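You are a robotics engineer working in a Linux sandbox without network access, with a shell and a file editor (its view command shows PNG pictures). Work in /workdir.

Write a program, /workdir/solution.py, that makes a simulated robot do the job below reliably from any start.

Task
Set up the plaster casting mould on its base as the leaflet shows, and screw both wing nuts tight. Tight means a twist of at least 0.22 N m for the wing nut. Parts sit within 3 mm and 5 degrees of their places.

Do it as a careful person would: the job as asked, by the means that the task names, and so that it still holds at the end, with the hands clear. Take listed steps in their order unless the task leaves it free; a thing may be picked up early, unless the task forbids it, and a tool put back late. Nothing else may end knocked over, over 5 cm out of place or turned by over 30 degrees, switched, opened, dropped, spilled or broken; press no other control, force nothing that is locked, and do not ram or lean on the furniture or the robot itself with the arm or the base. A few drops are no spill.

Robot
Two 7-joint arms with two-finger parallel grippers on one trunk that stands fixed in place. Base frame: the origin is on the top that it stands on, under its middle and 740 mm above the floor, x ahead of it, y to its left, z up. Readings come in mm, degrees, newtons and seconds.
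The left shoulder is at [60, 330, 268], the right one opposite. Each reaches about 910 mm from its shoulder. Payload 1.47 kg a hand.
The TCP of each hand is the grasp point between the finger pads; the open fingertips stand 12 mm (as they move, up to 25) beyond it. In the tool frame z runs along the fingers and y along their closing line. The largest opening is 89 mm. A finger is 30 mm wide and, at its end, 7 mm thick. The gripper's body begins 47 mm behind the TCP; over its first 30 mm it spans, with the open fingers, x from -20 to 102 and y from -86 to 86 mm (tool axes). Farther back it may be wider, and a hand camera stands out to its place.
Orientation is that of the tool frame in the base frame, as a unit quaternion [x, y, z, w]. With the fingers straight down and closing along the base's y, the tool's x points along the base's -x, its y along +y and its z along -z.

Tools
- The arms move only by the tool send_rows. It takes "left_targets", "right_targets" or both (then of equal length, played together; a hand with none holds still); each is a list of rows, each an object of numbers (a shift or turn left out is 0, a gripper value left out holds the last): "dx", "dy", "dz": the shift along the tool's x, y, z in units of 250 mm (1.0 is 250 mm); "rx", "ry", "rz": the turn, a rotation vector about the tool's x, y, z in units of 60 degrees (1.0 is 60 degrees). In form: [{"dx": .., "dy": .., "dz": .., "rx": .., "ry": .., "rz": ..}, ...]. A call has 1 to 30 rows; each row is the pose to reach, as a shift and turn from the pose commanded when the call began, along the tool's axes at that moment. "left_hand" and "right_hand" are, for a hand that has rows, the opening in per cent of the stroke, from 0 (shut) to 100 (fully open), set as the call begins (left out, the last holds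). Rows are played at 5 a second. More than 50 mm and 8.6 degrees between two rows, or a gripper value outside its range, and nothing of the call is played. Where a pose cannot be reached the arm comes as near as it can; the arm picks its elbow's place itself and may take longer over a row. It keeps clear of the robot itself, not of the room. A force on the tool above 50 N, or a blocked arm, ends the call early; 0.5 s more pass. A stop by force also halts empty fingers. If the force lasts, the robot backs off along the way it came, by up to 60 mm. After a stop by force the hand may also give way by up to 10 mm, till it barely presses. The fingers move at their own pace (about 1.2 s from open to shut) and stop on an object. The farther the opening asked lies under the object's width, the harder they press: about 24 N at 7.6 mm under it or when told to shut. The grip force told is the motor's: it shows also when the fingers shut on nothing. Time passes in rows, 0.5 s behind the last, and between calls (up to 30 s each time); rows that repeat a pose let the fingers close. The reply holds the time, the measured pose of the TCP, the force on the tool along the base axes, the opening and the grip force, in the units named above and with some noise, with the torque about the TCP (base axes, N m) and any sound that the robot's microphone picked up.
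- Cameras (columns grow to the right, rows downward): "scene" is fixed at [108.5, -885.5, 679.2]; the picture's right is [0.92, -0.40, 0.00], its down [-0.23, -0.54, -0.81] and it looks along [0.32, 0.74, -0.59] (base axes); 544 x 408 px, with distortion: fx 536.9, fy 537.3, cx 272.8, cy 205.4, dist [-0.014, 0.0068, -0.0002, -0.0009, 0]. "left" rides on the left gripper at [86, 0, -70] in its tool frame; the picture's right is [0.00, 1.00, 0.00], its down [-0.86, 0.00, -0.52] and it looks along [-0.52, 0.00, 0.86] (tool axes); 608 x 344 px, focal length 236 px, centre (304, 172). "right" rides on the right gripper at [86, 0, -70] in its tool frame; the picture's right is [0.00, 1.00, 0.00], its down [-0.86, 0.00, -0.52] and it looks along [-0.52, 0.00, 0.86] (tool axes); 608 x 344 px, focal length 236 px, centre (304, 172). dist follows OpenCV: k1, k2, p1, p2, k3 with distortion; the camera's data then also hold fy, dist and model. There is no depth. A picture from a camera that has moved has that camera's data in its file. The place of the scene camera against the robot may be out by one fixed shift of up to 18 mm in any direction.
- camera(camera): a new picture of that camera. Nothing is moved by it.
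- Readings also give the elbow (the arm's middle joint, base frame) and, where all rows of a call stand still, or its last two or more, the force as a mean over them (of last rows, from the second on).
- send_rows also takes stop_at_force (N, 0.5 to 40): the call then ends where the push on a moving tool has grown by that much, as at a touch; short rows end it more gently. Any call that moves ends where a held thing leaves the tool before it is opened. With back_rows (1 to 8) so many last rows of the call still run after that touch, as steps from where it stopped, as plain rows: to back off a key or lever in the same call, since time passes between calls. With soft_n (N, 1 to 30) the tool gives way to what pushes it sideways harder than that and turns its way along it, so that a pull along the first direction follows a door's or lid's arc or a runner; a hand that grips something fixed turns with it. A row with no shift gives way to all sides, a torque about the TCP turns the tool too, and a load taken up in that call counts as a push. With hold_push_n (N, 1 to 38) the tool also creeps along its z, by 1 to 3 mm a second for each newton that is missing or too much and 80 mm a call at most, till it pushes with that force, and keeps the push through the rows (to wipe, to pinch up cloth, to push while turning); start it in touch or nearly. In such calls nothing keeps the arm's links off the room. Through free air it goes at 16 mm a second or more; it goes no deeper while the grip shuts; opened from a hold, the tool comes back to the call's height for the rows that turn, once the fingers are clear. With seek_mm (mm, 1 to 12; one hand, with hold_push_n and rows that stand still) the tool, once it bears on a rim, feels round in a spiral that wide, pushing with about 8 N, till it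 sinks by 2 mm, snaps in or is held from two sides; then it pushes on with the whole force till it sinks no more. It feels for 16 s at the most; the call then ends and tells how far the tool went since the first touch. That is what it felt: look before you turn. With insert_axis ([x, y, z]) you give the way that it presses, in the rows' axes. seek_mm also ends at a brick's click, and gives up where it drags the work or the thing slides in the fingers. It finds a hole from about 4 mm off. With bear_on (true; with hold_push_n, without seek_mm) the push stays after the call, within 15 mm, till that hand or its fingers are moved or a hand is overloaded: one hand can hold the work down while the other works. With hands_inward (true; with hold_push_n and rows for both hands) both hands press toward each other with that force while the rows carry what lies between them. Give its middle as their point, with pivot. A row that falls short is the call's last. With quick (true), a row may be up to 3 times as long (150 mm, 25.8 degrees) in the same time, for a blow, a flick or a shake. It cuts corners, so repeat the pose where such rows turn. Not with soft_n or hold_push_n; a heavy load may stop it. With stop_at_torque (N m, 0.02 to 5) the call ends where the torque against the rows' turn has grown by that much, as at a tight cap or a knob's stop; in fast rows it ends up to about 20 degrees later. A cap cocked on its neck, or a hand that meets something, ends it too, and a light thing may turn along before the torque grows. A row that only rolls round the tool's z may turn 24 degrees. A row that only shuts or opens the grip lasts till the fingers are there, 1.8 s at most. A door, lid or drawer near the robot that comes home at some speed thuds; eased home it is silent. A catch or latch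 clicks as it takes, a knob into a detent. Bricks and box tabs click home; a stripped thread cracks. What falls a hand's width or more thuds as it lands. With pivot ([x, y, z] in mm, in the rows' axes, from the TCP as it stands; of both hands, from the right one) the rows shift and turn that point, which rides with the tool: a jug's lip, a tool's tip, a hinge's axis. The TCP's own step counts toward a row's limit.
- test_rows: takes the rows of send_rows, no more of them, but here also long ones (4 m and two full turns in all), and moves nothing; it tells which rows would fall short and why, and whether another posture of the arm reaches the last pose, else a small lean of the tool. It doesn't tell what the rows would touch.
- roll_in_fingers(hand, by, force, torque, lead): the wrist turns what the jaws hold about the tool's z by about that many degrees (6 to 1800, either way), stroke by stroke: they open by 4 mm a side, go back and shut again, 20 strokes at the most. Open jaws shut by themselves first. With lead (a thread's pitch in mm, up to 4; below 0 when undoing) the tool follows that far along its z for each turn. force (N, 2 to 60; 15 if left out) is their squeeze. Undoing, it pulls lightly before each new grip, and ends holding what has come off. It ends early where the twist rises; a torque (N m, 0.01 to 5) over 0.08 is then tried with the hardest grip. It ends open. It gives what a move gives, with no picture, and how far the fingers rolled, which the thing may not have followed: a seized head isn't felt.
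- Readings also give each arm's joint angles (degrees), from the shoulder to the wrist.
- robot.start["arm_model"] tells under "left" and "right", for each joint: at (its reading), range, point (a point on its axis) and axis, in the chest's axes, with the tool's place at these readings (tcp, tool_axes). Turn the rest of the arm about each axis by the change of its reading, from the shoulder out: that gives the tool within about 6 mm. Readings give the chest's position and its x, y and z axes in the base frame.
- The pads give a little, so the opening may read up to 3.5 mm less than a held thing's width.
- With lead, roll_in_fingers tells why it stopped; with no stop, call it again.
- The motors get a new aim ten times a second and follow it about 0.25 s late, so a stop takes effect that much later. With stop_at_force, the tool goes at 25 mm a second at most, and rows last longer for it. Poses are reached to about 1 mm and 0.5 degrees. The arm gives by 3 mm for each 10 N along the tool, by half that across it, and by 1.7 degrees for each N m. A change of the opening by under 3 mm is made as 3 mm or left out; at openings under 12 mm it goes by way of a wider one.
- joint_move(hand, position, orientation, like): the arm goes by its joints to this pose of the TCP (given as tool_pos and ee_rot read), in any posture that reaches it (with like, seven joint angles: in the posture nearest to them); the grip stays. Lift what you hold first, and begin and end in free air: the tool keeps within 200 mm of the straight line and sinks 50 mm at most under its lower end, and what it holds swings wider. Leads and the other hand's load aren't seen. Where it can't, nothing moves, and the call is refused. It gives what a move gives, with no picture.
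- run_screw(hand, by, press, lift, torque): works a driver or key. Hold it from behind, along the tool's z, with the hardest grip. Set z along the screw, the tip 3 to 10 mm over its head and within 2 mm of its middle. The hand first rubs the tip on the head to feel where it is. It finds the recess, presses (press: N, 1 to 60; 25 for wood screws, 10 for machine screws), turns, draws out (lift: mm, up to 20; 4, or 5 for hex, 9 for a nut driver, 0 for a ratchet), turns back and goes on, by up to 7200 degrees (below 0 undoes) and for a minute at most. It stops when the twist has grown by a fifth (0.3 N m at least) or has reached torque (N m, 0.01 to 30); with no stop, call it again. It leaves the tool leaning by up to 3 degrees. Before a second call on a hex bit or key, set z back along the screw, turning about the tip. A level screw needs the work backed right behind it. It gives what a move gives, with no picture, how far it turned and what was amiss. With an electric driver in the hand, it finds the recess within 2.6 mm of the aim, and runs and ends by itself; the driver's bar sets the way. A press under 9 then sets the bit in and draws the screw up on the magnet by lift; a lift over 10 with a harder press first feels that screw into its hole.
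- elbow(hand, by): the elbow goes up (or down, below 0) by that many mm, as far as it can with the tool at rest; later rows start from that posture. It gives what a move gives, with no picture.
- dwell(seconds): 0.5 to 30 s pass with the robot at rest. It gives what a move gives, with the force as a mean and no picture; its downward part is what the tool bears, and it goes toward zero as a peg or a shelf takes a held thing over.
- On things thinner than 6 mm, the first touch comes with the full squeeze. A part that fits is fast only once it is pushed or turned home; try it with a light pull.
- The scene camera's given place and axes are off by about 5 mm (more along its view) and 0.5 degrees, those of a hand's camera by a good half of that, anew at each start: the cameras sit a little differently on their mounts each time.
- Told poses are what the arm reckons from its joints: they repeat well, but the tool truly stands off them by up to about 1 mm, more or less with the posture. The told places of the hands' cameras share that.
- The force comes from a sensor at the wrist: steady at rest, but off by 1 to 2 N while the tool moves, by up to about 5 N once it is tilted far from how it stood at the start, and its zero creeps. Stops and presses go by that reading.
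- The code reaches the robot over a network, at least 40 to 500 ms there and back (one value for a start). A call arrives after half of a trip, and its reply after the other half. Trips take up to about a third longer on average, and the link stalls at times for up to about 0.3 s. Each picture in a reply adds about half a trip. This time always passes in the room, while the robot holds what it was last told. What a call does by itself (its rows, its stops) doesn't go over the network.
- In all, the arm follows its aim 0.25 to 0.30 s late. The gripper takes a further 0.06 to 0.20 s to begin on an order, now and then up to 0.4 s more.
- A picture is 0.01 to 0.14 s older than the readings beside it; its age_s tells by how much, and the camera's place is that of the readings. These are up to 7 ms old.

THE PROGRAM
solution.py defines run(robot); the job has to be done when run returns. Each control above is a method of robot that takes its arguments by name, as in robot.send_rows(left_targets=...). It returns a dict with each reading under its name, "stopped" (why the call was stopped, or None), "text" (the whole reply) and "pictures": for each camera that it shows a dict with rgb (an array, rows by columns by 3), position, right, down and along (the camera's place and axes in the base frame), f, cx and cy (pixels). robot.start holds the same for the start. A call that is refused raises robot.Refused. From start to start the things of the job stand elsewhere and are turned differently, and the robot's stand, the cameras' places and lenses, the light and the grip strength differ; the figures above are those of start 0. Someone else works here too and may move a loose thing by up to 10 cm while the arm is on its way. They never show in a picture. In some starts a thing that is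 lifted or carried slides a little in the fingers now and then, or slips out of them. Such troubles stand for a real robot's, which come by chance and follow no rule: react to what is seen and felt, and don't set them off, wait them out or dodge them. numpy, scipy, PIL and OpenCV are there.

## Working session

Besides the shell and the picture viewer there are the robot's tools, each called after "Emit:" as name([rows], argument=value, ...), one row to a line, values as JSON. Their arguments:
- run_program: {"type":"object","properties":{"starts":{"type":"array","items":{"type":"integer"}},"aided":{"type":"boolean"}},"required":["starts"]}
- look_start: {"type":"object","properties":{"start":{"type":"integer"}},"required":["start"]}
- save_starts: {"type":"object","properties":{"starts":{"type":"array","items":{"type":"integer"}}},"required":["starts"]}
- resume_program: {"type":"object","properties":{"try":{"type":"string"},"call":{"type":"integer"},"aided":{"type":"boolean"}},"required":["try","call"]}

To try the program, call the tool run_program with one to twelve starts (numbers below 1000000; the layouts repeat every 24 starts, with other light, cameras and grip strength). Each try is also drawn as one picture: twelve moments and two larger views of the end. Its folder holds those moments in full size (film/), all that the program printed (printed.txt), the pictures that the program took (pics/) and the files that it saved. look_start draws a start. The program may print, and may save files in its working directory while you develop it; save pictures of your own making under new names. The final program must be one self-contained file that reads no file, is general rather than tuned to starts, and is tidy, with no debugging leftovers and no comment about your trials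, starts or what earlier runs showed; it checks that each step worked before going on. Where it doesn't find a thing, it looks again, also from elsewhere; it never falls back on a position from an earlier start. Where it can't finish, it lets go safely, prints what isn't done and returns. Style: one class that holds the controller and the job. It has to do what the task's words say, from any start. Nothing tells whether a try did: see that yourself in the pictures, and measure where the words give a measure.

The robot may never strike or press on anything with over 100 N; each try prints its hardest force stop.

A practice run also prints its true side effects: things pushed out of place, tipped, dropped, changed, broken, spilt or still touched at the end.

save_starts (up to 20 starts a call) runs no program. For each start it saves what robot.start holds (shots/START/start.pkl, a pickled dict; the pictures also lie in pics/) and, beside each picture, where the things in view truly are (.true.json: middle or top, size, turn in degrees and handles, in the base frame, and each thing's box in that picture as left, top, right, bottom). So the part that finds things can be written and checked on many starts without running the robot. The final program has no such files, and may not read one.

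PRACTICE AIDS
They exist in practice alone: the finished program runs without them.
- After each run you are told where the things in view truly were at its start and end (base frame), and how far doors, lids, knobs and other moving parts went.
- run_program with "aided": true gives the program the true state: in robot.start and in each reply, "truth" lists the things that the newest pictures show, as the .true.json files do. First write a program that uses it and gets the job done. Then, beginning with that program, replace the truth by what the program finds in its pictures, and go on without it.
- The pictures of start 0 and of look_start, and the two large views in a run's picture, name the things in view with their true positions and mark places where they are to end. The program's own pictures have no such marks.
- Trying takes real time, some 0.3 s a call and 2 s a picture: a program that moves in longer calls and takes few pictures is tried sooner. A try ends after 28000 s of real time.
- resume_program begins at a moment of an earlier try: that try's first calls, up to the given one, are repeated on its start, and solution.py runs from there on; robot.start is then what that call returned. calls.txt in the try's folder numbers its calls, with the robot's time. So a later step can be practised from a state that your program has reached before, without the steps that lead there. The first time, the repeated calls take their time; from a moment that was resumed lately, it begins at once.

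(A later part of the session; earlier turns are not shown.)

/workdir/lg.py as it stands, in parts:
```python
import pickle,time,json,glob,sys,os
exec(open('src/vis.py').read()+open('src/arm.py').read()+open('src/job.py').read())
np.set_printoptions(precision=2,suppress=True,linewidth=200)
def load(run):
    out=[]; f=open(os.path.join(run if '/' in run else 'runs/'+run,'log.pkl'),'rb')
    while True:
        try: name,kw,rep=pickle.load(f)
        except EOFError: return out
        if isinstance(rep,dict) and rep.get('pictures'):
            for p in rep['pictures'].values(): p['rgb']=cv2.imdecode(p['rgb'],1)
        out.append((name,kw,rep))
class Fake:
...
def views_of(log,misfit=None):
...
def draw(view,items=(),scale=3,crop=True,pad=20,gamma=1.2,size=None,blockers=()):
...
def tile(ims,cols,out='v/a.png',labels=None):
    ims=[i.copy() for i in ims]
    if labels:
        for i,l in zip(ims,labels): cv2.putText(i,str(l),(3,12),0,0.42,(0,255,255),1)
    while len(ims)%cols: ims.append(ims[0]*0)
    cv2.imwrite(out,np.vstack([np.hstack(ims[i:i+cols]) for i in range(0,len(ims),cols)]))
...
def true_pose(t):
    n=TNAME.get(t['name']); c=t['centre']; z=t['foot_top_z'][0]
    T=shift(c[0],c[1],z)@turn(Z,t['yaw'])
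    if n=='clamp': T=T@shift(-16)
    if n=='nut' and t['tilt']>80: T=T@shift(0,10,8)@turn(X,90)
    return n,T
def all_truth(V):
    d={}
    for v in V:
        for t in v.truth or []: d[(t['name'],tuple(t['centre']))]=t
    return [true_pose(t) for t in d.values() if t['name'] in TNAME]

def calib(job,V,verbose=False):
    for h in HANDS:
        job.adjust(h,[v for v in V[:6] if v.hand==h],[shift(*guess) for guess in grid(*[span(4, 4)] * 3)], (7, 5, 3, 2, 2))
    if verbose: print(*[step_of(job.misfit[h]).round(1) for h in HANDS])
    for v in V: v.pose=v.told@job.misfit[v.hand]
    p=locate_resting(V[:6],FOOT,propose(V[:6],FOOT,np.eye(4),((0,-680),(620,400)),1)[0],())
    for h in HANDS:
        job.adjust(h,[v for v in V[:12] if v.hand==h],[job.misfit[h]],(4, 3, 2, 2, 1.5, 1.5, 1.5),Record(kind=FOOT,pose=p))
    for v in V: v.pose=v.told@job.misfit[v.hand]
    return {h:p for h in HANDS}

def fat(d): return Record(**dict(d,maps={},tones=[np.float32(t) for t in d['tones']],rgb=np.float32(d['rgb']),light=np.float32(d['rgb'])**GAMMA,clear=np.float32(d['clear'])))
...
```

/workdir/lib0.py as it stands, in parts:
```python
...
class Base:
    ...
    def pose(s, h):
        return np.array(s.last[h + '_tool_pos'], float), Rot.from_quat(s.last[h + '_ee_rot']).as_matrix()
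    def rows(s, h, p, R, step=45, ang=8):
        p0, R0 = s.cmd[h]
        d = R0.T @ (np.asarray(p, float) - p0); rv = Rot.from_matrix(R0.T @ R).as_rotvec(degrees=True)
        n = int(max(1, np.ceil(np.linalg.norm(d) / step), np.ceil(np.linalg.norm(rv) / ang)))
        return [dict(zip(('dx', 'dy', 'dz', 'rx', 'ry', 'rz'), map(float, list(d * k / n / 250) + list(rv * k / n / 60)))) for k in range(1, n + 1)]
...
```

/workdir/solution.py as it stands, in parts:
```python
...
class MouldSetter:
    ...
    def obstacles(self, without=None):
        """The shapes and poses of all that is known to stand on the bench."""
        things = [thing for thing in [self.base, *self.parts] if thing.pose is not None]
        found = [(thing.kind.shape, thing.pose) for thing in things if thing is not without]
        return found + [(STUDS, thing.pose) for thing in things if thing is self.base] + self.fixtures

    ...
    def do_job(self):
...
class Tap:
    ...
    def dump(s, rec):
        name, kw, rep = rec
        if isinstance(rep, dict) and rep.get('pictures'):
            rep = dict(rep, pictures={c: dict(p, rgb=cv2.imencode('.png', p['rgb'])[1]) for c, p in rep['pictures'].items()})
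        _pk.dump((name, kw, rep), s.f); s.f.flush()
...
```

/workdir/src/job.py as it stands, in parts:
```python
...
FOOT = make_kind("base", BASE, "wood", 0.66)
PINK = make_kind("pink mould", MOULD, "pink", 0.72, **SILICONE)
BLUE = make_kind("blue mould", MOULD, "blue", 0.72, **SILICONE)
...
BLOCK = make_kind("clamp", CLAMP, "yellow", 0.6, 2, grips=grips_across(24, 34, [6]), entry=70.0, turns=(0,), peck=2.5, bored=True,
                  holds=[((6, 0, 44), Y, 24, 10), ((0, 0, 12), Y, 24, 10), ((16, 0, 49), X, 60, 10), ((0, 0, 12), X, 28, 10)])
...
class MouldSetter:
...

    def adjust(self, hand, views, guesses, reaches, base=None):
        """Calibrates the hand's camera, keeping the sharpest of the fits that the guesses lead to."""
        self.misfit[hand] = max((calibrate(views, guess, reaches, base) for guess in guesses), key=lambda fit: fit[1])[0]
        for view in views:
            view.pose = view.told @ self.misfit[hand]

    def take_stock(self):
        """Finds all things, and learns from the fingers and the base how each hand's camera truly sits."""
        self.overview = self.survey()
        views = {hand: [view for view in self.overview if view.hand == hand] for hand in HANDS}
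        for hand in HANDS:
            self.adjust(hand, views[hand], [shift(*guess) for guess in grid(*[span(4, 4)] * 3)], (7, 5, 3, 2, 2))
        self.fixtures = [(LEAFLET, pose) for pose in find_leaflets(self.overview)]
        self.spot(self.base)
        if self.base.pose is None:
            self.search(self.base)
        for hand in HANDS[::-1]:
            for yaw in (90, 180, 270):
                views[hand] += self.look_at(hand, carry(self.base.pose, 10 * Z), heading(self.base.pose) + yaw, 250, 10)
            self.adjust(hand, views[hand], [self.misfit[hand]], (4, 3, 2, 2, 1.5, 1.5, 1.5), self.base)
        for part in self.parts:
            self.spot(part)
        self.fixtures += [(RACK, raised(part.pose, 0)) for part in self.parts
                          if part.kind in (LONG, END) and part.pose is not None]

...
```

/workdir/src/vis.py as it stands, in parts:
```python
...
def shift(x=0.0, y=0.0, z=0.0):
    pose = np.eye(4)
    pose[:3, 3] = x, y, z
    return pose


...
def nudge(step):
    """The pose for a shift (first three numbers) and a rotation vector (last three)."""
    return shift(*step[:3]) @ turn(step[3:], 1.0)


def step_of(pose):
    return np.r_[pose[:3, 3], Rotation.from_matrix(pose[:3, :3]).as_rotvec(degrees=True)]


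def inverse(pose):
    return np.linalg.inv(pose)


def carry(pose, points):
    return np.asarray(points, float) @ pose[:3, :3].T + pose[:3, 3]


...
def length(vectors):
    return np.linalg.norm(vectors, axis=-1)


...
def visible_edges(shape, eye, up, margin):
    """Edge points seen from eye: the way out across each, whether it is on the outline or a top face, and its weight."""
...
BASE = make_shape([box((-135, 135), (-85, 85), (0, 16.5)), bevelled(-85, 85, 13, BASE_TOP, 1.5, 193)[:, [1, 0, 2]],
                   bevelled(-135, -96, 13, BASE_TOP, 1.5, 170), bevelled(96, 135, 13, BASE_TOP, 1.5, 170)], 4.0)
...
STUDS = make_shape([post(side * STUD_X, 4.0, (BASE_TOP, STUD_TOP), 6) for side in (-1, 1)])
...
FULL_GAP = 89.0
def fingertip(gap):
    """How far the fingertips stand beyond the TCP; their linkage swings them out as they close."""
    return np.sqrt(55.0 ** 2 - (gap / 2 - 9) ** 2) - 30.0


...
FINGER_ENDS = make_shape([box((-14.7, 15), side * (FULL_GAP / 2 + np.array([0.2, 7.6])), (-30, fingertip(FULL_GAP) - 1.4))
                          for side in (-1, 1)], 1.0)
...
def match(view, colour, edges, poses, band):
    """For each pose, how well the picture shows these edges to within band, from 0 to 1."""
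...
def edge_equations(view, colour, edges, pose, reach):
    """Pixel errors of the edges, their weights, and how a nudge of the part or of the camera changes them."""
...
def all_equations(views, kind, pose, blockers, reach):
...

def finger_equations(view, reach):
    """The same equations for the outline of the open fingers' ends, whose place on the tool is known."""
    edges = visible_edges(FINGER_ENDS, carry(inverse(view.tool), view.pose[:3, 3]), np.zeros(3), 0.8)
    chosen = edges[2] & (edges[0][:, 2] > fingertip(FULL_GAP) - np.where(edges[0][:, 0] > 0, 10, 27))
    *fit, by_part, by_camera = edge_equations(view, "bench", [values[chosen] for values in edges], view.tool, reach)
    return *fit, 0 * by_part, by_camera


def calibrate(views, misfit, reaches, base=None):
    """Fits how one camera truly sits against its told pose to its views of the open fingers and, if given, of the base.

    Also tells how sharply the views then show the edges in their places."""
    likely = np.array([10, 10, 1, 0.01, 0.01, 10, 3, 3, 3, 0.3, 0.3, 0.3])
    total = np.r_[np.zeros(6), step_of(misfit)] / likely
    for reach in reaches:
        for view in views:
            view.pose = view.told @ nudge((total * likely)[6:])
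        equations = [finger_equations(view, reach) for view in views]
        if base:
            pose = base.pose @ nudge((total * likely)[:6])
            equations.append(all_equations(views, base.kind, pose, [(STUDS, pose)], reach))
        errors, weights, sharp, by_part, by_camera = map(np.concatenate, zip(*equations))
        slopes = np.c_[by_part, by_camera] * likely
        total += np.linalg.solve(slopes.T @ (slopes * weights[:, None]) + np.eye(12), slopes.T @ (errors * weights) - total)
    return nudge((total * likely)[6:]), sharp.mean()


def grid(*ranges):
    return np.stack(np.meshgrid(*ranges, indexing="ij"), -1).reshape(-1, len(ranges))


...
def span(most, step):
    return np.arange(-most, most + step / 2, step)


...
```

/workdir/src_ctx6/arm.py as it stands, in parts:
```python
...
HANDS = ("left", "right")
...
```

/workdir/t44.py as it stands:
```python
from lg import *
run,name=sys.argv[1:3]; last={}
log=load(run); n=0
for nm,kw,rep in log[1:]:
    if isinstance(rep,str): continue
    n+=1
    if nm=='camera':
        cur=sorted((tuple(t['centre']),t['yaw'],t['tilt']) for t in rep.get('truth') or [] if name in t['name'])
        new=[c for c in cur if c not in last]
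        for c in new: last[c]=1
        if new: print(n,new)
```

View /workdir/v/a.png

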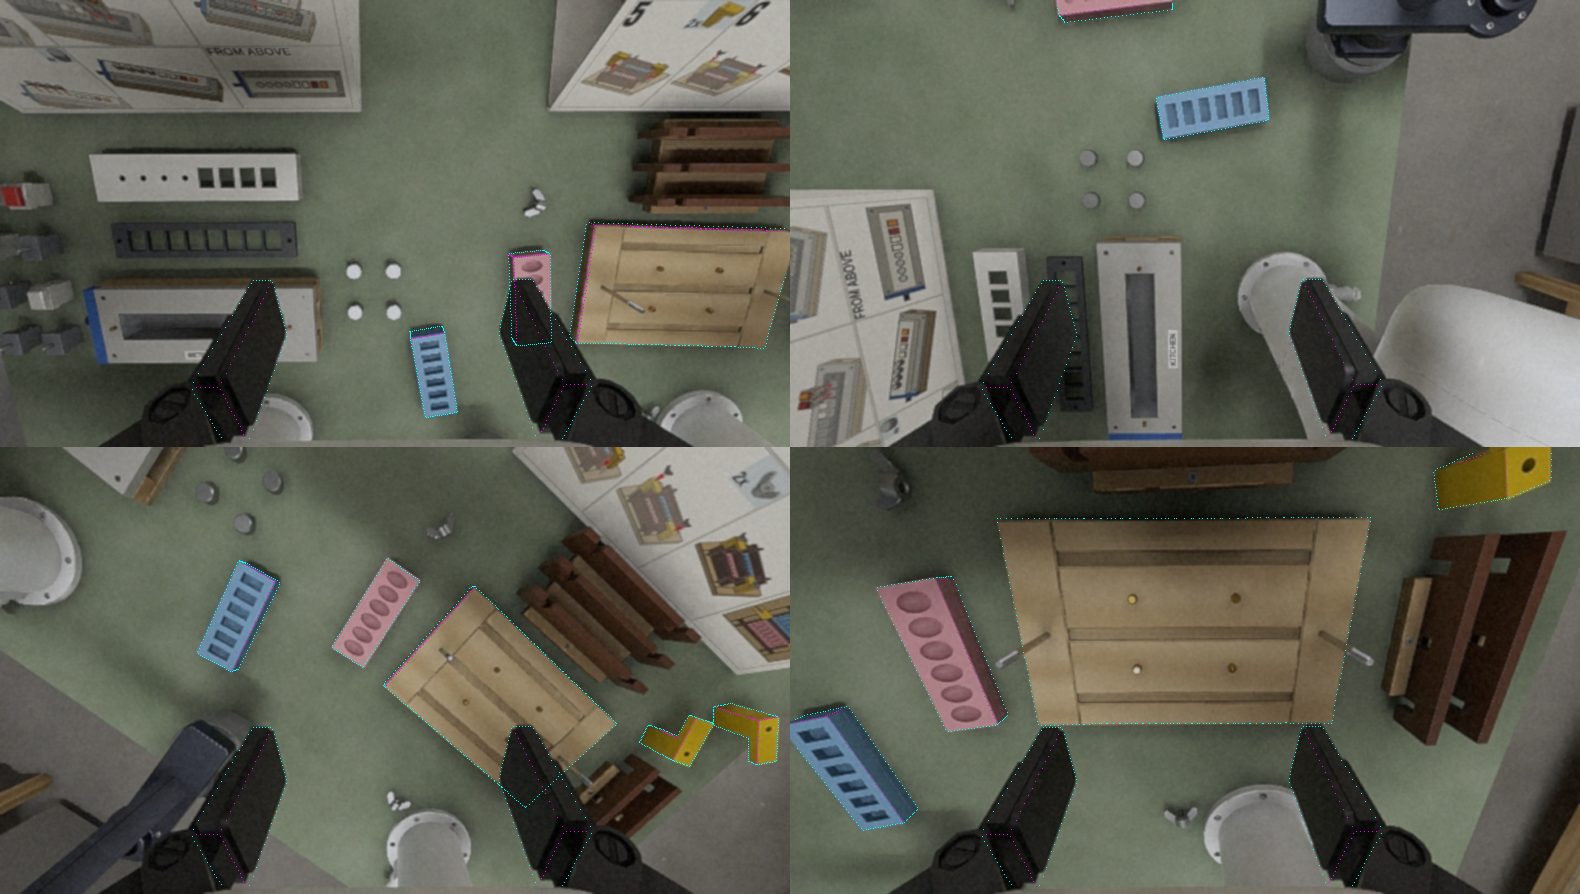

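```bash
cd /workdir && python - <<'E'
s=open('src/vis.py').read()
s=s.replace("likely = np.array([10, 10, 1, 0.01, 0.01, 10, 3, 3, 3, 0.3, 0.3, 0.3])","likely = np.array([10, 10, 1, 0.01, 0.01, 10, 3, 3, 6, 0.3, 0.3, 0.3])")
open('src/vis.py','w').write(s)
s=open('src/job.py').read()
s=s.replace("grid(*[span(4, 4)] * 3)], (7, 5, 3, 2, 2))","grid(span(5, 5), span(5, 5), span(12, 6))], (7, 5, 3, 2, 2))")
open('src/job.py','w').write(s)
s=open('lg.py').read()
s=s.replace("grid(*[span(4, 4)] * 3)]","grid(span(5, 5), span(5, 5), span(12, 6))]")
open('lg.py','w').write(s)
E
cat > t48.py <<'E'
from lg import *
def short(run,n=45):
    out=[]; f=open(run+'/log.pkl','rb')
    for _ in range(n):
        try: name,kw,rep=pickle.load(f)
        except EOFError: break
        if isinstance(rep,dict) and rep.get('pictures'):
            for p in rep['pictures'].values(): p['rgb']=cv2.imdecode(p['rgb'],1)
        out.append((name,kw,rep))
    return out
if __name__=='__main__':
  for run in sys.argv[1:]:
    job,V=views_of(short(run)); V=V[:12]; calib(job,V)
    T=all_truth(V); K={'pink':PINK,'blue':BLUE,'base':FOOT,'clamp':BLOCK}
    T=[(K[n],p) for n,p in T if n in K]
    for h in HANDS:
        W=[v for v in V if v.hand==h]
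        fs=calibrate(W,job.misfit[h],(1.5,))[1]
        likely=np.array([6,6,6,1,1,1]); total=step_of(job.misfit[h])/likely
        for reach in (7,4,3,2,1.5):
            for v in W: v.pose=v.told@nudge(total*likely)
            eq=[all_equations(W,k,p,[(STUDS,p)] if k is FOOT else [],reach) for k,p in T]
            e,w,s,bp,bc=map(np.concatenate,zip(*eq)); S=bc*likely
            total+=np.linalg.solve(S.T@(S*w[:,None])+np.eye(6),S.T@(e*w)-total)
        print(run[9:],h[0],len(W),step_of(job.misfit[h]).round(1),'fs %.2f'%fs,'true-est',(total*likely-step_of(job.misfit[h])).round(1),'%.2f'%s.mean())
E
(python t48.py runs/028_* > /tmp/a1 &  python t48.py runs/027_start10[0125] runs/015_start{25,27,29,30}  > /tmp/a2; wait); cat /tmp/a1 /tmp/a2
```

```text
start103 l 6 [ 1.9 -1.8 -5.1 -0.1 -0.2 -0.2] fs 0.53 true-est [ 0.   0.4  0.9  0.1 -0.   0.1] 0.60
start103 r 6 [-0.7 -0.2  2.8  0.1 -0.  -0.2] fs 0.48 true-est [ 0.3  0.6  0.3  0.1 -0.1  0.1] 0.46
start106 l 6 [ 2.   0.4 -2.8 -0.1 -0.  -0.4] fs 0.49 true-est [ 1.1  0.4  1.3 -0.  -0.  -0.1] 0.41
start106 r 6 [ 2.3 -0.4 -1.6 -0.1 -0.2  0.1] fs 0.51 true-est [ 0.3 -0.4  0.3 -0.  -0.1  0.1] 0.53
start110 l 6 [  0.8  -0.  -10.7   0.1   0.2   0.3] fs 0.48 true-est [ 0.2 -0.8  0.3 -0.1 -0.  -0.1] 0.55
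start110 r 6 [-3.9 -1.9  4.3 -0.2  0.1  0.1] fs 0.50 true-est [ 0.9  0.4  0.3  0.1 -0.1 -0. ] 0.53
start111 l 6 [ 4.4 -0.5  0.7 -0.  -0.2  0.1] fs 0.48 true-est [-1.  -0.3 -0.2 -0.1  0.   0.1] 0.37
start111 r 6 [-1.1  1.   4.2  0.1 -0.2  0. ] fs 0.52 true-est [ 0.2 -0.2  0.3 -0.  -0.1 -0. ] 0.49
start112 l 6 [-3.6  1.  -1.6  0.2 -0.2 -0.3] fs 0.26 true-est [0.4 2.4 2.7 0.5 0.4 0.5] 0.35
start112 r 6 [-0.8 -1.6 -2.3 -0.4 -0.3 -0. ] fs 0.52 true-est [ 0.4 -0.   0.8 -0.1 -0.1 -0.1] 0.55
start113 l 6 [-2.7 -0.  -0.2 -0.   0.3  0.1] fs 0.47 true-est [ 0.1 -1.4  0.3 -0.1 -0.   0. ] 0.46
start113 r 6 [ 1.1  0.1 -2.3  0.1 -0.2  0. ] fs 0.45 true-est [ 1.6  0.3  0.3  0.  -0.3 -0.1] 0.44
start124 l 6 [-2.1 -0.6  0.7 -0.3 -0.1  0.4] fs 0.50 true-est [ 0.2  0.7  1.1  0.1 -0.   0.1] 0.50
start124 r 6 [ 1.6  0.6  0.1  0.2 -0.2  0.2] fs 0.53 true-est [-0.   0.8  1.   0.1 -0.  -0. ] 0.53
start126 l 6 [ 2.6 -0.4 -1.3 -0.3  0.1 -0.2] fs 0.51 true-est [ 1.3 -0.4  0.6 -0.1 -0.2  0. ] 0.48
start126 r 6 [-0.  -0.3  2.1  0.  -0.1  0.5] fs 0.52 true-est [-0.2 -0.7  0.8 -0.1  0.   0. ] 0.45
start100 l 6 [ 1.7  1.8 -1.5  0.  -0.1  0.1] fs 0.50 true-est [ 1.1 -0.   0.9  0.  -0.2 -0.1] 0.54
start100 r 6 [-0.4 -1.4 -3.3 -0.   0.   0. ] fs 0.52 true-est [ 0.9 -0.2  1.  -0.1 -0.2 -0.1] 0.47
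start101 l 6 [ 1.1 -4.8 -2.5 -0.1 -0.3  0.3] fs 0.28 true-est [ 1.4  1.   5.9 -0.1  0.1 -0.2] 0.48
start101 r 6 [ 2.5  1.  -0.4  0.2  0.3  0.1] fs 0.48 true-est [ 0.2  0.1 -0.1 -0.  -0.1 -0. ] 0.56
start102 l 6 [-1.2  1.2 -3.7 -0.4 -0.1 -0.1] fs 0.49 true-est [-0.1  0.2  0.9  0.  -0.   0.1] 0.52
start102 r 6 [ 3.6 -1.2  1.3  0.2 -0.3  0.2] fs 0.53 true-est [ 0.6 -0.7 -0.6 -0.1 -0.1  0.1] 0.43
start105 l 6 [-0.  -1.1 -1.6 -0.1 -0.3  0.2] fs 0.45 true-est [ 1.4 -1.   0.8 -0.1 -0.2 -0. ] 0.43
start105 r 6 [-0.4  4.3 -2.9  0.3 -0.1  0.2] fs 0.49 true-est [ 0.3  0.5 -0.1  0.1 -0.1 -0. ] 0.51
start25 l 6 [ 0.5  0.9 -5.9  0.1  0.1 -0.2] fs 0.50 true-est [-0.5 -0.5  0.1 -0.1  0.   0.1] 0.54
start25 r 6 [-2.4 -2.4  0.3 -0.1  0.3 -0. ] fs 0.50 true-est [ 1.4  0.3 -0.   0.1 -0.2 -0.1] 0.47
start27 l 6 [ 3.2 -0.  -3.8 -0.5  0.  -0.2] fs 0.24 true-est [ 0.4  1.   3.1  0.2 -0.1  0.1] 0.52
start27 r 6 [-0.9 -0.4 -1.4 -0.1 -0.3  0.3] fs 0.47 true-est [-0.1 -1.1  0.  -0.1  0.   0. ] 0.40
start29 l 6 [-0.1  1.8 -2.9 -0.1 -0.3 -0.4] fs 0.47 true-est [-1.  -1.7  0.4 -0.2  0.1  0.1] 0.46
start29 r 6 [0.6 1.8 0.5 0.1 0.1 0.3] fs 0.47 true-est [ 0.4 -1.3  0.9 -0.2  0.  -0.1] 0.49
start30 l 6 [-0.8 -2.2 -3.1 -0.3  0.3  0.4] fs 0.46 true-est [ 1.3  0.3  0.7 -0.  -0.2  0. ] 0.45
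start30 r 6 [ 2.2  2.4 -3.   0.  -0.1 -0. ] fs 0.48 true-est [-1.   0.2  0.2  0.   0.1 -0. ] 0.46
```

```bash
cd /workdir && cat > t49.py <<'E'
from t48 import *
ims=[]
for run in sys.argv[1:]:
    job,V=views_of(short('runs/'+run)); V=V[:12]; h='left'
    W=[v for v in V[:6] if v.hand==h]
    R=sorted(((s,tuple(step_of(m).round(1))) for m,s in (calibrate(W,shift(*g),(7,5,3,2,2)) for g in grid(span(5, 5), span(5, 5), span(12, 6)))),reverse=True)
    print(run,[(round(float(s),2),np.array(m)) for s,m in R[:45:6]])
    calib(job,V,True)
    W=[v for v in V if v.hand==h]
    for v in W: v.blockers=[]
    ims+=[draw(v,[(FINGER_ENDS,v.tool)],size=(520,260)) for v in W[1::2]]
tile(ims,3)
E
python t49.py 028_start112 027_start101 015_start27 | sed 's/array//g'
```

```text
028_start112 [(0.29, ([-4. , -0.1, -2.8,  0. , -0.1,  0.1])), (0.25, ([-4.3, -4.4,  4. ,  0.1, -0.1, -0.1])), (0.21, ([-4.4, -0. , -4.4, -0. , -0.1, -0. ])), (0.19, ([-4.5, -4.5, -6.5,  0.1, -0.1,  0.1])), (0.18, ([-5.1, -4. , -9.9,  0.1, -0.1, -0. ])), (0.15, ([-4.9, -0.2, -9.9, -0. , -0.1,  0. ])), (0.14, ([ 4.4,  5. , 11.9, -0.1,  0.1,  0. ])), (0.11, ([ 4.6, -4.9,  0.2,  0.1,  0.1, -0. ]))]
[-4.  -0.1 -2.8  0.  -0.1  0.1] [-1.3 -1.  -2.6 -0.  -0.1 -0.1]
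027_start101 [(0.33, ([-0.3, -5. , -4.3,  0.1,  0. ,  0.2])), (0.25, ([ 1.2, -4.4,  3.2,  0.1,  0. , -0.2])), (0.21, ([-0.4, -0.7, 10.6,  0. , -0. ,  0. ])), (0.18, ([-0.1,  4.8, 11.5, -0.1, -0. , -0.1])), (0.15, ([  5.2,  -5. , -11.6,   0.1,   0.2,   0.1])), (0.13, ([-4.8,  4.9, 11.8, -0.1, -0.1, -0.1])), (0.11, ([-4.7,  0. ,  6. ,  0. , -0.1,  0. ])), (0.1, ([  0.3,   4.5, -12. ,  -0.1,   0. ,  -0. ]))]
[-0.3 -5.  -4.3  0.1  0.   0.2] [ 2.8  0.4 -0.5 -0.   0.1  0. ]
015_start27 [(0.3, ([ 3.9,  0.3, -6.5, -0. ,  0.1, -0.1])), (0.22, ([ 0.1, -3.9, -0.9,  0.1,  0. , -0. ])), (0.19, ([-1.5,  4. , 10.5, -0.1, -0. , -0. ])), (0.15, ([-4.6, -0. , 11.4,  0. , -0.1,  0.1])), (0.15, ([ 0.8,  0.6,  5.9, -0. , -0. , -0.2])), (0.13, ([-4.3, -4.7,  7.9,  0.1, -0.1,  0. ])), (0.08, ([-4.7,  0.4,  0.3, -0. , -0.1,  0. ])), (0.06, ([-4.8,  0.6, -5.2, -0. , -0.1,  0.1]))]
[ 3.9  0.3 -6.5 -0.   0.1 -0.1] [-1.5 -0.6 -1.6 -0.   0.   0.3]
```

View /workdir/v/a.png

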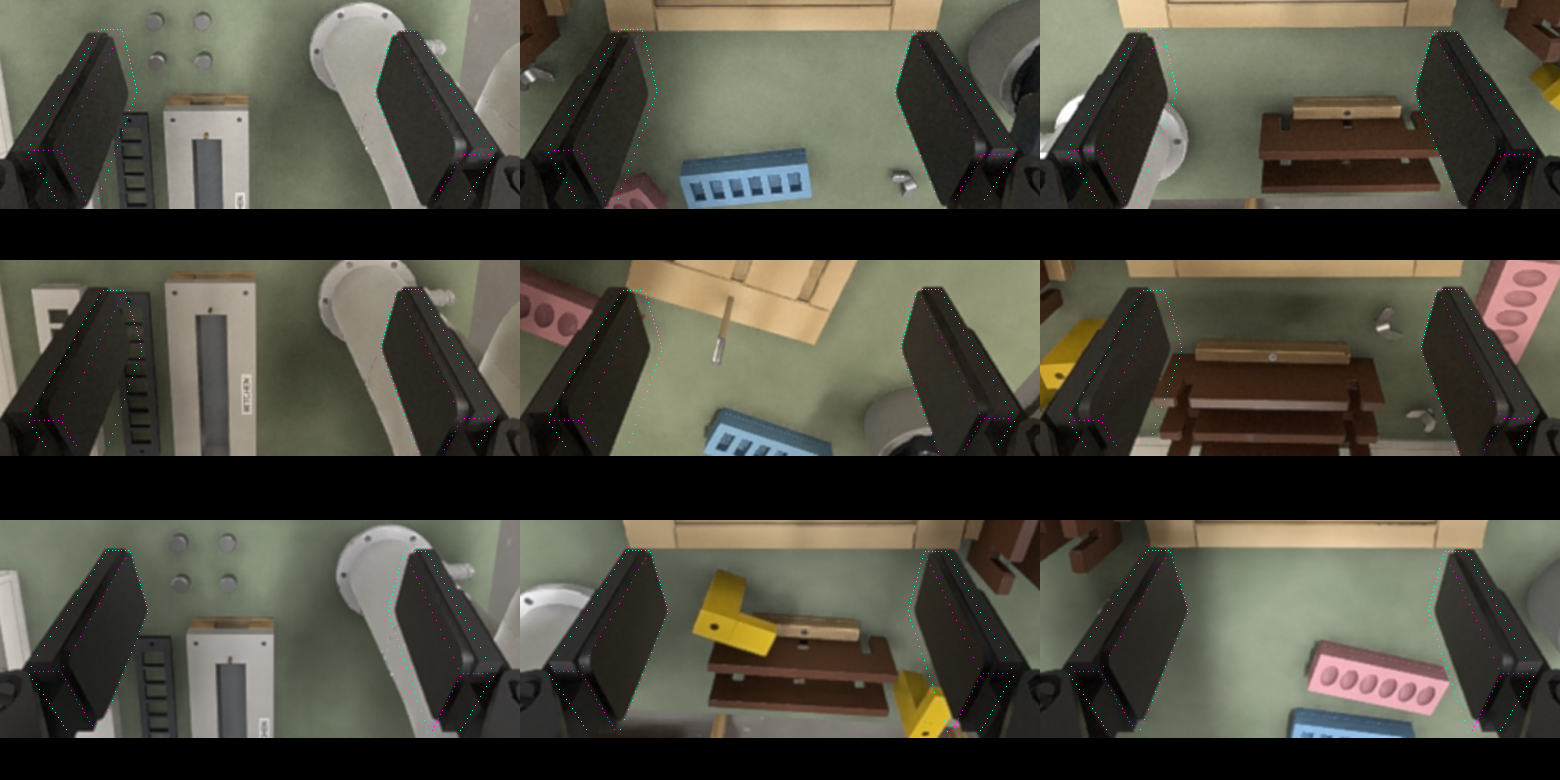

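```bash
cd /workdir && python - <<'E'
s=open('src/vis.py').read()
a=s.index("def finger_equations"); b=s.index("def calibrate")
s=s[:a]+'''def finger_edges(view):
    """The outline of the open fingers' ends, whose place on the tool is known."""
    edges = visible_edges(FINGER_ENDS, carry(inverse(view.tool), view.pose[:3, 3]), np.zeros(3), 0.8)
    chosen = edges[2] & (edges[0][:, 2] > fingertip(FULL_GAP) - np.where(edges[0][:, 0] > 0, 10, 27))
    return [values[chosen] for values in edges]


def finger_equations(view, reach):
    *fit, by_part, by_camera = edge_equations(view, "bench", finger_edges(view), view.tool, reach)
    return *fit, 0 * by_part, by_camera


def rough_misfit(views):
    """The shift of a camera against its told pose that best explains where its views show the open fingers."""
    shifts = np.array([shift(*step) for step in grid(span(9, 1), span(9, 1), span(18, 2))])
    scores = [match(view, "bench", finger_edges(view), view.pose @ inverse(view.told @ shifts) @ view.tool, 0.8) for view in views]
    return shifts[np.sum(scores, 0).argmax()]


'''+s[b:]
s=s.replace('''    """Fits how one camera truly sits against its told pose to its views of the open fingers and, if given, of the base.

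    Also tells how sharply the views then show the edges in their places."""''','''    """Fits how one camera truly sits against its told pose to its views of the open fingers and, if given, of the base."""''')
s=s.replace("""        errors, weights, sharp, by_part, by_camera = map(np.concatenate, zip(*equations))
        slopes = np.c_[by_part, by_camera] * likely""","""        errors, weights, _, by_part, by_camera = map(np.concatenate, zip(*equations))
        slopes = np.c_[by_part, by_camera] * likely""")
s=s.replace("    return nudge((total * likely)[6:]), sharp.mean()","    return nudge((total * likely)[6:])")
open('src/vis.py','w').write(s)
s=open('src/job.py').read()
a=s.index("    def adjust("); b=s.index("    def take_stock")
s=s[:a]+'''    def adjust(self, hand, views, misfit, base=None):
        self.misfit[hand] = calibrate(views, misfit, (4, 3, 2, 2, 1.5, 1.5, 1.5), base)
        for view in views:
            view.pose = view.told @ self.misfit[hand]

'''+s[b:]
s=s.replace("self.adjust(hand, views[hand], [shift(*guess) for guess in grid(span(5, 5), span(5, 5), span(12, 6))], (7, 5, 3, 2, 2))","self.adjust(hand, views[hand], rough_misfit(views[hand]))")
s=s.replace("self.adjust(hand, views[hand], [self.misfit[hand]], (4, 3, 2, 2, 1.5, 1.5, 1.5), self.base)","self.adjust(hand, views[hand], self.misfit[hand], self.base)")
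open('src/job.py','w').write(s)
s=open('lg.py').read()
s=s.replace("job.adjust(h,[v for v in V[:6] if v.hand==h],[shift(*guess) for guess in grid(span(5, 5), span(5, 5), span(12, 6))], (7, 5, 3, 2, 2))","W=[v for v in V[:6] if v.hand==h]; job.adjust(h,W,rough_misfit(W))")
s=s.replace("[job.misfit[h]],(4, 3, 2, 2, 1.5, 1.5, 1.5),Record","job.misfit[h],Record")
open('lg.py','w').write(s)
s=open('t48.py').read()
s=s.replace("fs=calibrate(W,job.misfit[h],(1.5,))[1]","fs=np.concatenate([finger_equations(v,1.5)[2] for v in W]).mean()")
s=s.replace("print(run[9:],h[0],len(W),step_of(job.misfit[h]).round(1),'fs %.2f'%fs,'true-est',(total*likely-step_of(job.misfit[h])).round(1),'%.2f'%s.mean())","d=total*likely-step_of(job.misfit[h]); print(run[14:],h[0],'fs %.2f'%fs,'d %.1f %.1f'%(length(d[:3]),length(d[3:])),'%.2f'%s.mean(),end=' | ')")
open('t48.py','w').write(s)
E
(python t48.py runs/028_* runs/014_* runs/015_start4* > /tmp/a1 &  python t48.py runs/027_* runs/015_start[23]*  > /tmp/a2; wait); cat /tmp/a1 /tmp/a2
```

```text
103 l fs 0.53 d 1.0 0.1 0.60 | 103 r fs 0.48 d 0.8 0.2 0.46 | 106 l fs 0.49 d 1.7 0.1 0.41 | 106 r fs 0.51 d 0.5 0.1 0.53 | 110 l fs 0.48 d 0.9 0.1 0.55 | 110 r fs 0.50 d 1.1 0.1 0.53 | 111 l fs 0.48 d 1.1 0.1 0.37 | 111 r fs 0.52 d 0.4 0.1 0.49 | 112 l fs 0.50 d 1.0 0.1 0.42 | 112 r fs 0.52 d 0.9 0.1 0.55 | 113 l fs 0.47 d 1.4 0.1 0.46 | 113 r fs 0.45 d 1.7 0.3 0.44 | 124 l fs 0.50 d 1.3 0.1 0.50 | 124 r fs 0.53 d 1.2 0.1 0.53 | 126 l fs 0.51 d 1.5 0.3 0.48 | 126 r fs 0.52 d 1.1 0.1 0.45 | 0 l fs 0.46 d 1.2 0.1 0.51 | 0 r fs 0.57 d 1.0 0.1 0.52 | 15 l fs 0.48 d 1.5 0.2 0.46 | 15 r fs 0.54 d 0.9 0.1 0.39 | 17 l fs 0.49 d 1.0 0.1 0.46 | 17 r fs 0.52 d 1.2 0.1 0.55 | 8 l fs 0.49 d 0.7 0.1 0.47 | 8 r fs 0.53 d 1.1 0.2 0.50 | 42 l fs 0.49 d 1.3 0.2 0.43 | 42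 r fs 0.53 d 2.5 0.1 0.40 | 43 l fs 0.52 d 1.4 0.2 0.41 | 43 r fs 0.52 d 0.6 0.2 0.45 | 44 l fs 0.54 d 0.9 0.2 0.45 | 44 r fs 0.53 d 0.8 0.2 0.55 | 46 l fs 0.51 d 0.8 0.1 0.43 | 46 r fs 0.53 d 1.7 0.3 0.46 | 100 l fs 0.50 d 1.4 0.2 0.54 | 100 r fs 0.52 d 1.4 0.2 0.47 | 101 l fs 0.53 d 1.7 0.2 0.50 | 101 r fs 0.48 d 0.2 0.1 0.56 | 102 l fs 0.48 d 0.9 0.1 0.52 | 102 r fs 0.53 d 1.0 0.2 0.43 | 103 l fs 0.54 d 0.7 0.2 0.60 | 103 r fs 0.49 d 1.2 0.2 0.48 | 105 l fs 0.45 d 1.9 0.3 0.43 | 105 r fs 0.48 d 0.6 0.1 0.51 | 106 l fs 0.49 d 1.9 0.1 0.40 | 106 r fs 0.51 d 0.6 0.1 0.52 | 107 l fs 0.51 d 1.6 0.3 0.38 | 107 r fs 0.52 d 0.9 0.1 0.58 | 109 l fs 0.45 d 0.7 0.1 0.46 | 109 r fs 0.50 d 0.9 0.2 0.46 | 25 l fs 0.50 d 0.7 0.2 0.54 | 25 r fs 0.50 d 1.4 0.3 0.47 | 27 l fs 0.54 d 1.9 0.3 0.52 | 27 r fs 0.47 d 1.1 0.1 0.40 | 29 l fs 0.47 d 2.0 0.2 0.46 | 29 r fs 0.47 d 1.6 0.2 0.49 | 30 l fs 0.46 d 1.5 0.2 0.45 | 30 r fs 0.49 d 1.1 0.1 0.46 | 34 l fs 0.47 d 0.7 0.1 0.53 | 34 r fs 0.54 d 1.4 0.1 0.53 | 38 l fs 0.50 d 1.2 0.2 0.51 | 38 r fs 0.52 d 0.9 0.1 0.54 | 
```

```bash
cd /workdir && sed -n '/#2[0-9][0-9] /p' runs/028_start111/log.txt | cut -c1-130 | sed -n '1,60p'; python t44.py 028_start111 base | cut -c1-100 | head -12;  python t44.py 028_start111 "end board" | cut -c1-100 | tail -8
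```

```text
#202    follow [ 279.3 -304.     6.    -0.2] 0.00 end board [0.87 0.87 0.54]
#204    follow [ 279.3 -304.1    6.    -0.1] 0.01 end board [0.82 0.82 0.6 ]
#210 held [ 0.5  0.  -0.  -0.   0.   0. ]
#210    follow [ 221.7 -134.4    0.5    3.1] 0.07 base [0.78 0.75 0.32]
#212 held [ 0.1  0.  -0.  -0.   0.1  0. ]
#212    follow [ 221.9 -134.2    0.5    3. ] -0.02 base [0.76 0.76 0.63]
#214 peck short 20.2 [1.9, -0.2, -0.4]
#215 firm short -0.4 [1.1, -0.7, 1.2]
#218    follow [ 222.1 -134.2    0.4    3. ] -0.04 base [0.75 0.64 0.63]
#218 CONFIRM end board [-0.7  0.9 -0.1 -0.  -0.2  0.4] q0.63 t 448.6
#222    follow [ 279.5 -345.9    6.    -0.1] -0.00 end board [0.84 0.84 0.56]
#224    follow [ 279.4 -346.     6.    -0.1] 0.01 end board [0.83 0.83 0.61]
#230 held [0.2 0.  0.4 0.  0.3 0. ]
#230    follow [ 221.8 -134.7    0.4    3.4] 0.00 base [0.78 0.69 0.4 ]
#232 held [ 0.6 -0.  -0.5  0.   1.2  0. ]
#232    follow [ 221.9 -134.9    0.5    3.4] -0.01 base [0.78 0.78 0.4 ]
#234 peck short 18.5 [0.2, -0.1, -0.1]
#235 firm short 10.0 [-1.2, 3.5, 0.1]
#236 wiggle short 8.7 [0.2, 2.6, 3.6]
#238 held [ 1.3  0.   0.  -0.  -0.  -0. ]
#238    follow [ 221.8 -134.9    0.5    3.3] 0.02 base [0.77 0.54 0.41]
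#242 peck short 2.0 [0.6, 0.8, 0.8]
#243 firm short -1.1 [0.6, -3.2, 8.0]
#246    follow [ 222.6 -135.     0.6    2.8] -0.10 base [0.67 0.41 0.17]
#246 CONFIRM end board [-2.9  0.6 -0.1 -0.  -0.5  0.3] q0.62 t 503.1
#246 LOSE end board [ 293.  -131.5   18.4   92.8]
#260 FIND end board [ 289.6 -133.8   24.7   92.8] tilt8 0.44 [0.38 0.38]
#275 FIND end board [ 293.3 -136.3   20.8  -86.9] tilt2 0.68 [0.47]
#287 FIND end board [ 292.6 -134.9   17.7   93.1] tilt0 0.79 [0.67 0.58]
#287 INSPECT [0.81 0.76 0.42 0.53 0.54 0.69]
#290    follow [ 292.4 -134.5   17.7   93.2] 0.00 end board [0.79 0.79]
#292    follow [ 292.6 -134.6   17.7   93.2] 0.04 end board [0.68 0.68]
#298 held [-0.9  0.  -0.1 -0.  -0.   0. ]
3 [((222.0, -137.0, 44.0), -177.0, 0)]
63 [((223.0, -137.0, 44.0), -176.0, 0)]
107 [((223.0, -136.0, 44.0), -176.0, 0)]
149 [((223.0, -135.0, 44.0), -177.0, 0)]
238 [((223.0, -137.0, 44.0), -177.0, 0)]
396 [((225.0, -140.0, 44.0), -178.0, 0)]
523 [((223.0, -141.0, 44.0), -178.0, 0)]
733 [((224.0, -140.0, 44.0), -178.0, 0)]
336 [((294.0, -131.0, 94.0), 93.0, 0)]
341 [((294.0, -129.0, 94.0), 93.0, 0)]
346 [((295.0, -132.0, 94.0), 93.0, 0)]
350 [((294.0, -130.0, 94.0), 93.0, 0)]
356 [((152.0, -141.0, 40.0), 93.0, 0), ((293.0, -133.0, 40.0), 93.0, 0)]
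396 [((154.0, -142.0, 40.0), 92.0, 0), ((294.0, -137.0, 40.0), 92.0, 0)]
523 [((152.0, -143.0, 40.0), 92.0, 0), ((293.0, -138.0, 40.0), 92.0, 0)]
733 [((153.0, -142.0, 40.0), 92.0, 0)]
```

```bash
cd /workdir && cat > t50.py <<'E'
from lg import *
import rp
print(open('rp.py').read())
E
python t50.py 2>&1 | head -40
```

```text
"""replay a run offline with the current code's old build: rp.replay(run, hook)"""
import pickle,sys,time,glob,os
from lg import load,Fake,draw,tile,ps,true_pose,all_truth,np,cv2
def replay(run,hook,upto=10**9,src=None):
    ns={}; exec(open(src or 'runs/%s/solution.py'%run).read(),ns)
    class Stop(Exception): pass
    class J(ns['MouldSetter']):
        def note(s,what,*a):
            if s.robot.n>upto: raise Stop
            hook(s,what,a,ns)
        def picture(s,h):
            s.lastview=super().picture(h); return s.lastview
    j=J(Fake(load(run)))
    try: j.do_job()
    except Stop: pass
    return j
```

```bash
cd /workdir && ls runs/028_start111; cat > mk2.py <<'E'
"""dump the base-follow events of runs"""
from lg import *
import io,contextlib
def thin(v):
    d=dict(vars(v)); d.pop('maps'); d.pop('light'); d['rgb']=np.float16(d['rgb']); d['tones']=[np.float16(t) for t in d['tones']]; d['clear']=np.uint8(d['clear']); return d
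for run in sys.argv[1:]:
    ns={}; exec(open('runs/%s/solution.py'%run).read(),ns); rows=[]
    class J(ns['MouldSetter']):
        def picture(s,h):
            v=super().picture(h); v.truth=s.robot.truth; v.n=s.robot.n; return v
        def follow(s,part,views):
            before=part.pose; others=s.obstacles(part); seated=[(p.kind.name,p.seat) for p in s.parts if p.seat is not None]
            super().follow(part,views)
            if part is s.base: rows.append(dict(views=[thin(v) for v in views],before=before,after=part.pose,others=others,seated=seated))
    j=J(Fake(load(run)))
    try:
        with contextlib.redirect_stdout(io.StringIO()): j.do_job()
    except Exception as e: print(run,repr(e)[:80])
    pickle.dump(rows,open('data/base_%s.pk'%run,'wb')); print(run,len(rows))
E
(python mk2.py 028_start111 028_start103 028_start126 > /tmp/a1 2>&1 & python mk2.py 028_start113 028_start124 028_start112 > /tmp/a2 2>&1; wait); cat /tmp/a1 /tmp/a2; du -sh data
```

```text
calls.txt
film
film.png
log.pkl
log.txt
pics
printed.txt
solution.py
028_start111 57
028_start103 37
028_start126 35
028_start113 33
028_start124 33
028_start112 28
1.5G	data
```

```bash
cd /workdir && cat > t51.py <<'E'
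from lg import *
def base_rows(pat='*'):
    for f in sorted(glob.glob('data/base_%s.pk'%pat)):
        for r in pickle.load(open(f,'rb')):
            r['views']=[fat(v) for v in r['views']]; r['run']=f[-6:-3]
            t=[true_pose(t)[1] for t in r['views'][-1].truth or [] if 'base' in t['name']]
            r['true']=t[0] if t else None
            yield r
if __name__=='__main__':
    last=None
    for r in base_rows():
        if r['run']!=last: print('\n',r['run'],end=': '); last=r['run']
        if r['true'] is None: continue
        d=r['after'][:3,:3].T@(r['after']-r['true'])[:3,3]
        print('%d%s%d(%.1f,%.1f)'%(r['views'][-1].n,r['views'][-1].hand[0],len(r['seated']),d[0],d[1]),end=' ')
E
python t51.py
```

```text
 103: 44l0(0.1,0.1) 46l0(-0.3,0.1) 52l0(-0.0,0.2) 64l1(0.3,-0.5) 66l1(0.4,-0.8) 70l1(0.9,-0.6) 76l1(0.4,-0.5) 88l2(-0.1,0.1) 90l2(-0.9,0.1) 94l2(-0.8,0.2) 99l2(-0.8,0.3) 112r3(0.1,0.5) 114r3(0.1,0.6) 121r3(0.1,1.2) 133r4(0.0,1.0) 135r4(-0.0,0.7) 142r4(-0.3,0.4) 178r5(-0.2,1.7) 180r5(-0.0,2.0) 186r5(-0.1,2.5) 198r6(-0.5,1.8) 200r6(-0.7,1.1) 205r6(-0.7,1.1) 210r6(-0.6,1.2) 217r6(-0.5,0.8) 229r7(-0.3,1.3) 231r7(-0.3,1.0) 236r7(-0.6,1.0) 248r8(-0.2,0.6) 250r8(-0.3,0.4) 255r8(-0.1,0.3) 284r9(0.7,0.7) 286r9(0.5,0.5) 387r9(0.4,0.2) 416r10(-0.2,1.2) 418r10(-0.2,1.0) 514r10(-0.3,0.5) 
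 111: 44l0(2.4,0.5) 46l0(2.4,0.6) 50l0(48.6,15.5) 54l0(2.6,1.0) 56l0(2.2,0.4) 58l0(2.0,0.5) 64l0(2.9,0.5) 76l1(3.1,-0.3) 78l1(3.0,-0.2) 82l1(2.7,-1.5) 86l1(2.6,-0.6) 90l1(2.7,-0.2) 94l1(2.0,-1.2) 98l1(2.1,-0.3) 102l1(1.8,-0.3) 108l1(1.7,-0.3) 120l2(1.8,0.1) 122l2(1.8,0.1) 128l2(2.6,0.2) 140l3(1.5,0.1) 142l3(1.6,0.2) 150l3(1.5,-0.8) 158l3(1.7,-0.9) 166l3(1.4,-1.2) 175l3(2.5,-1.0) 187l4(1.5,-0.1) 189l4(-1.0,-0.3) 198l4(0.0,-1.7) 211r5(-1.2,0.7) 213r5(-1.0,0.9) 219r5(-0.9,0.8) 231r6(-1.2,0.3) 233r6(-1.1,0.1) 239r6(-1.0,2.2) 247r6(-0.3,2.0) 316r6(-0.8,0.6) 318r6(-0.7,0.6) 323r6(-0.7,0.6) 327r6(-0.6,0.6) 332r6(-0.6,0.7) 337r6(-0.6,0.6) 342r6(-0.6,0.7) 347r6(-0.6,0.6) 351r6(-0.6,0.6) 357r6(-0.3,0.6) 369r7(-1.1,-0.6) 371r7(-0.9,-0.6) 377r7(-0.7,-0.5) 389r8(-0.2,-0.1) 391r8(-0.1,-0.1) 397r8(-0.7,0.2) 426r9(-1.4,-0.6) 428r9(-1.2,-0.7) 524r9(0.5,0.2) 597r10(-1.0,0.2) 599r10(-0.8,0.2) 734r10(-1.3,-0.5) 
 112: 44l0(2.7,1.9) 46l0(2.6,1.6) 50l0(0.5,1.2) 56l0(0.3,0.3) 68l1(0.9,0.7) 70l1(0.9,0.9) 76l1(-0.9,1.6) 88l2(-0.6,1.1) 90l2(-0.6,1.3) 95l2(-0.8,1.3) 107l3(-1.0,0.5) 109l3(-1.2,0.4) 117l3(-0.9,0.4) 129l4(-1.2,1.0) 131l4(-1.2,1.3) 138l4(-1.1,1.4) 225r5(0.9,-0.3) 227r5(0.7,-0.4) 234r5(0.4,-0.3) 246r6(0.3,-1.1) 248r6(0.3,-1.0) 255r6(0.4,-0.9) 267r7(-0.3,-0.7) 269r7(-0.2,-0.7) 275r7(-0.5,-0.6) 287r8(0.2,-0.5) 289r8(0.6,-0.4) 295r8(0.4,-0.2) 
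 113: 45r0(0.1,0.1) 47r0(0.1,0.3) 53r0(-0.3,0.2) 65r1(-0.3,-0.8) 67r1(-0.8,-0.5) 73r1(-1.5,-0.4) 85r2(-1.6,-0.1) 87r2(-1.6,-0.1) 92r2(-2.0,-0.1) 104r3(-1.1,-0.8) 106r3(-1.2,-0.5) 113r3(-1.5,-0.7) 125r4(-1.9,0.3) 127r4(-0.5,-0.5) 135r4(-0.4,-0.4) 147r5(-0.4,-0.4) 149r5(-0.0,-0.2) 155r5(-0.1,-0.2) 167r6(-1.1,-0.8) 169r6(-0.9,-0.7) 175r6(-0.7,-0.5) 187r7(-1.1,0.3) 189r7(-1.0,0.3) 194r7(-0.7,0.7) 206r8(-0.8,-0.2) 208r8(-0.6,-0.3) 213r8(-0.1,-0.2) 288r9(0.3,0.6) 290r9(0.5,0.5) 391r9(0.6,0.3) 420r10(-0.4,0.1) 422r10(-0.2,0.1) 518r10(-1.3,-0.3) 
 124: 44l0(1.0,-0.4) 46l0(1.0,-0.0) 52l0(0.2,0.0) 64l1(1.9,-0.6) 66l1(2.2,-0.7) 72l1(-0.7,-1.0) 84l2(0.3,-0.7) 86l2(0.2,-0.7) 91l2(-0.5,-0.9) 104r3(0.0,-0.5) 106r3(-0.2,-0.7) 113r3(-0.9,-0.5) 125r4(-0.7,-0.1) 127r4(-0.8,-0.4) 134r4(-0.8,-0.7) 146r5(-0.4,-0.9) 148r5(-0.5,-0.9) 154r5(0.0,-0.7) 166r6(-0.5,-0.4) 168r6(-0.3,-0.5) 175r6(-0.4,-0.4) 187r7(1.1,0.1) 189r7(0.9,0.1) 194r7(1.0,-0.0) 206r8(0.7,-0.3) 208r8(0.7,-0.2) 214r8(0.1,-0.1) 243r9(0.0,-0.6) 245r9(0.0,-0.7) 351r9(-1.1,0.1) 400r10(0.3,0.3) 402r10(0.0,0.4) 498r10(-1.6,-0.1) 
 126: 44l0(-0.0,-0.4) 46l0(-0.4,-0.2) 52l0(-0.8,0.6) 88r1(0.1,0.5) 90r1(0.1,0.3) 96r1(-0.4,-0.7) 108r2(-0.4,-0.0) 110r2(-0.5,-0.2) 115r2(-0.6,-0.4) 127r3(-0.1,-0.2) 129r3(-0.5,-0.6) 137r3(-0.5,-0.4) 149r4(-0.0,0.7) 151r4(0.2,0.5) 158r4(0.1,0.3) 170r5(-0.1,-0.1) 172r5(-0.2,0.1) 177r5(-0.1,0.0) 182r5(-0.2,-0.1) 189r5(-0.2,-0.1) 201r6(-0.7,-0.4) 203r6(-0.7,-0.4) 209r6(-0.6,-0.4) 221r7(-0.3,-0.2) 223r7(-0.3,-0.1) 228r7(-0.6,0.5) 240r8(-1.3,1.0) 242r8(-0.9,0.7) 247r8(-0.8,0.7) 279l9(0.2,-1.0) 281l9(0.0,-1.1) 442l9(-1.0,-0.2) 509r10(-0.1,0.3) 511r10(-0.2,0.2) 606r10(-1.2,0.6) 
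```

```bash
cd /workdir && cat > t52.py <<'E'
from t51 import *
want=[a.split(':') for a in sys.argv[1:]]; ims=[]
for run in sorted({w[0] for w in want}):
  for r in base_rows('*'+run):
    if [run,str(r['views'][-1].n)] in want:
        v=r['views'][-1]; ims.append(draw(v,[(BASE,r['after'])],crop=False,scale=1.3,blockers=r['others']))
tile(ims,2,labels=sorted(sys.argv[1:]))
E
python t52.py 111:44 111:50 111:239 103:186 111:82 113:92
```

```text
(no output)
```

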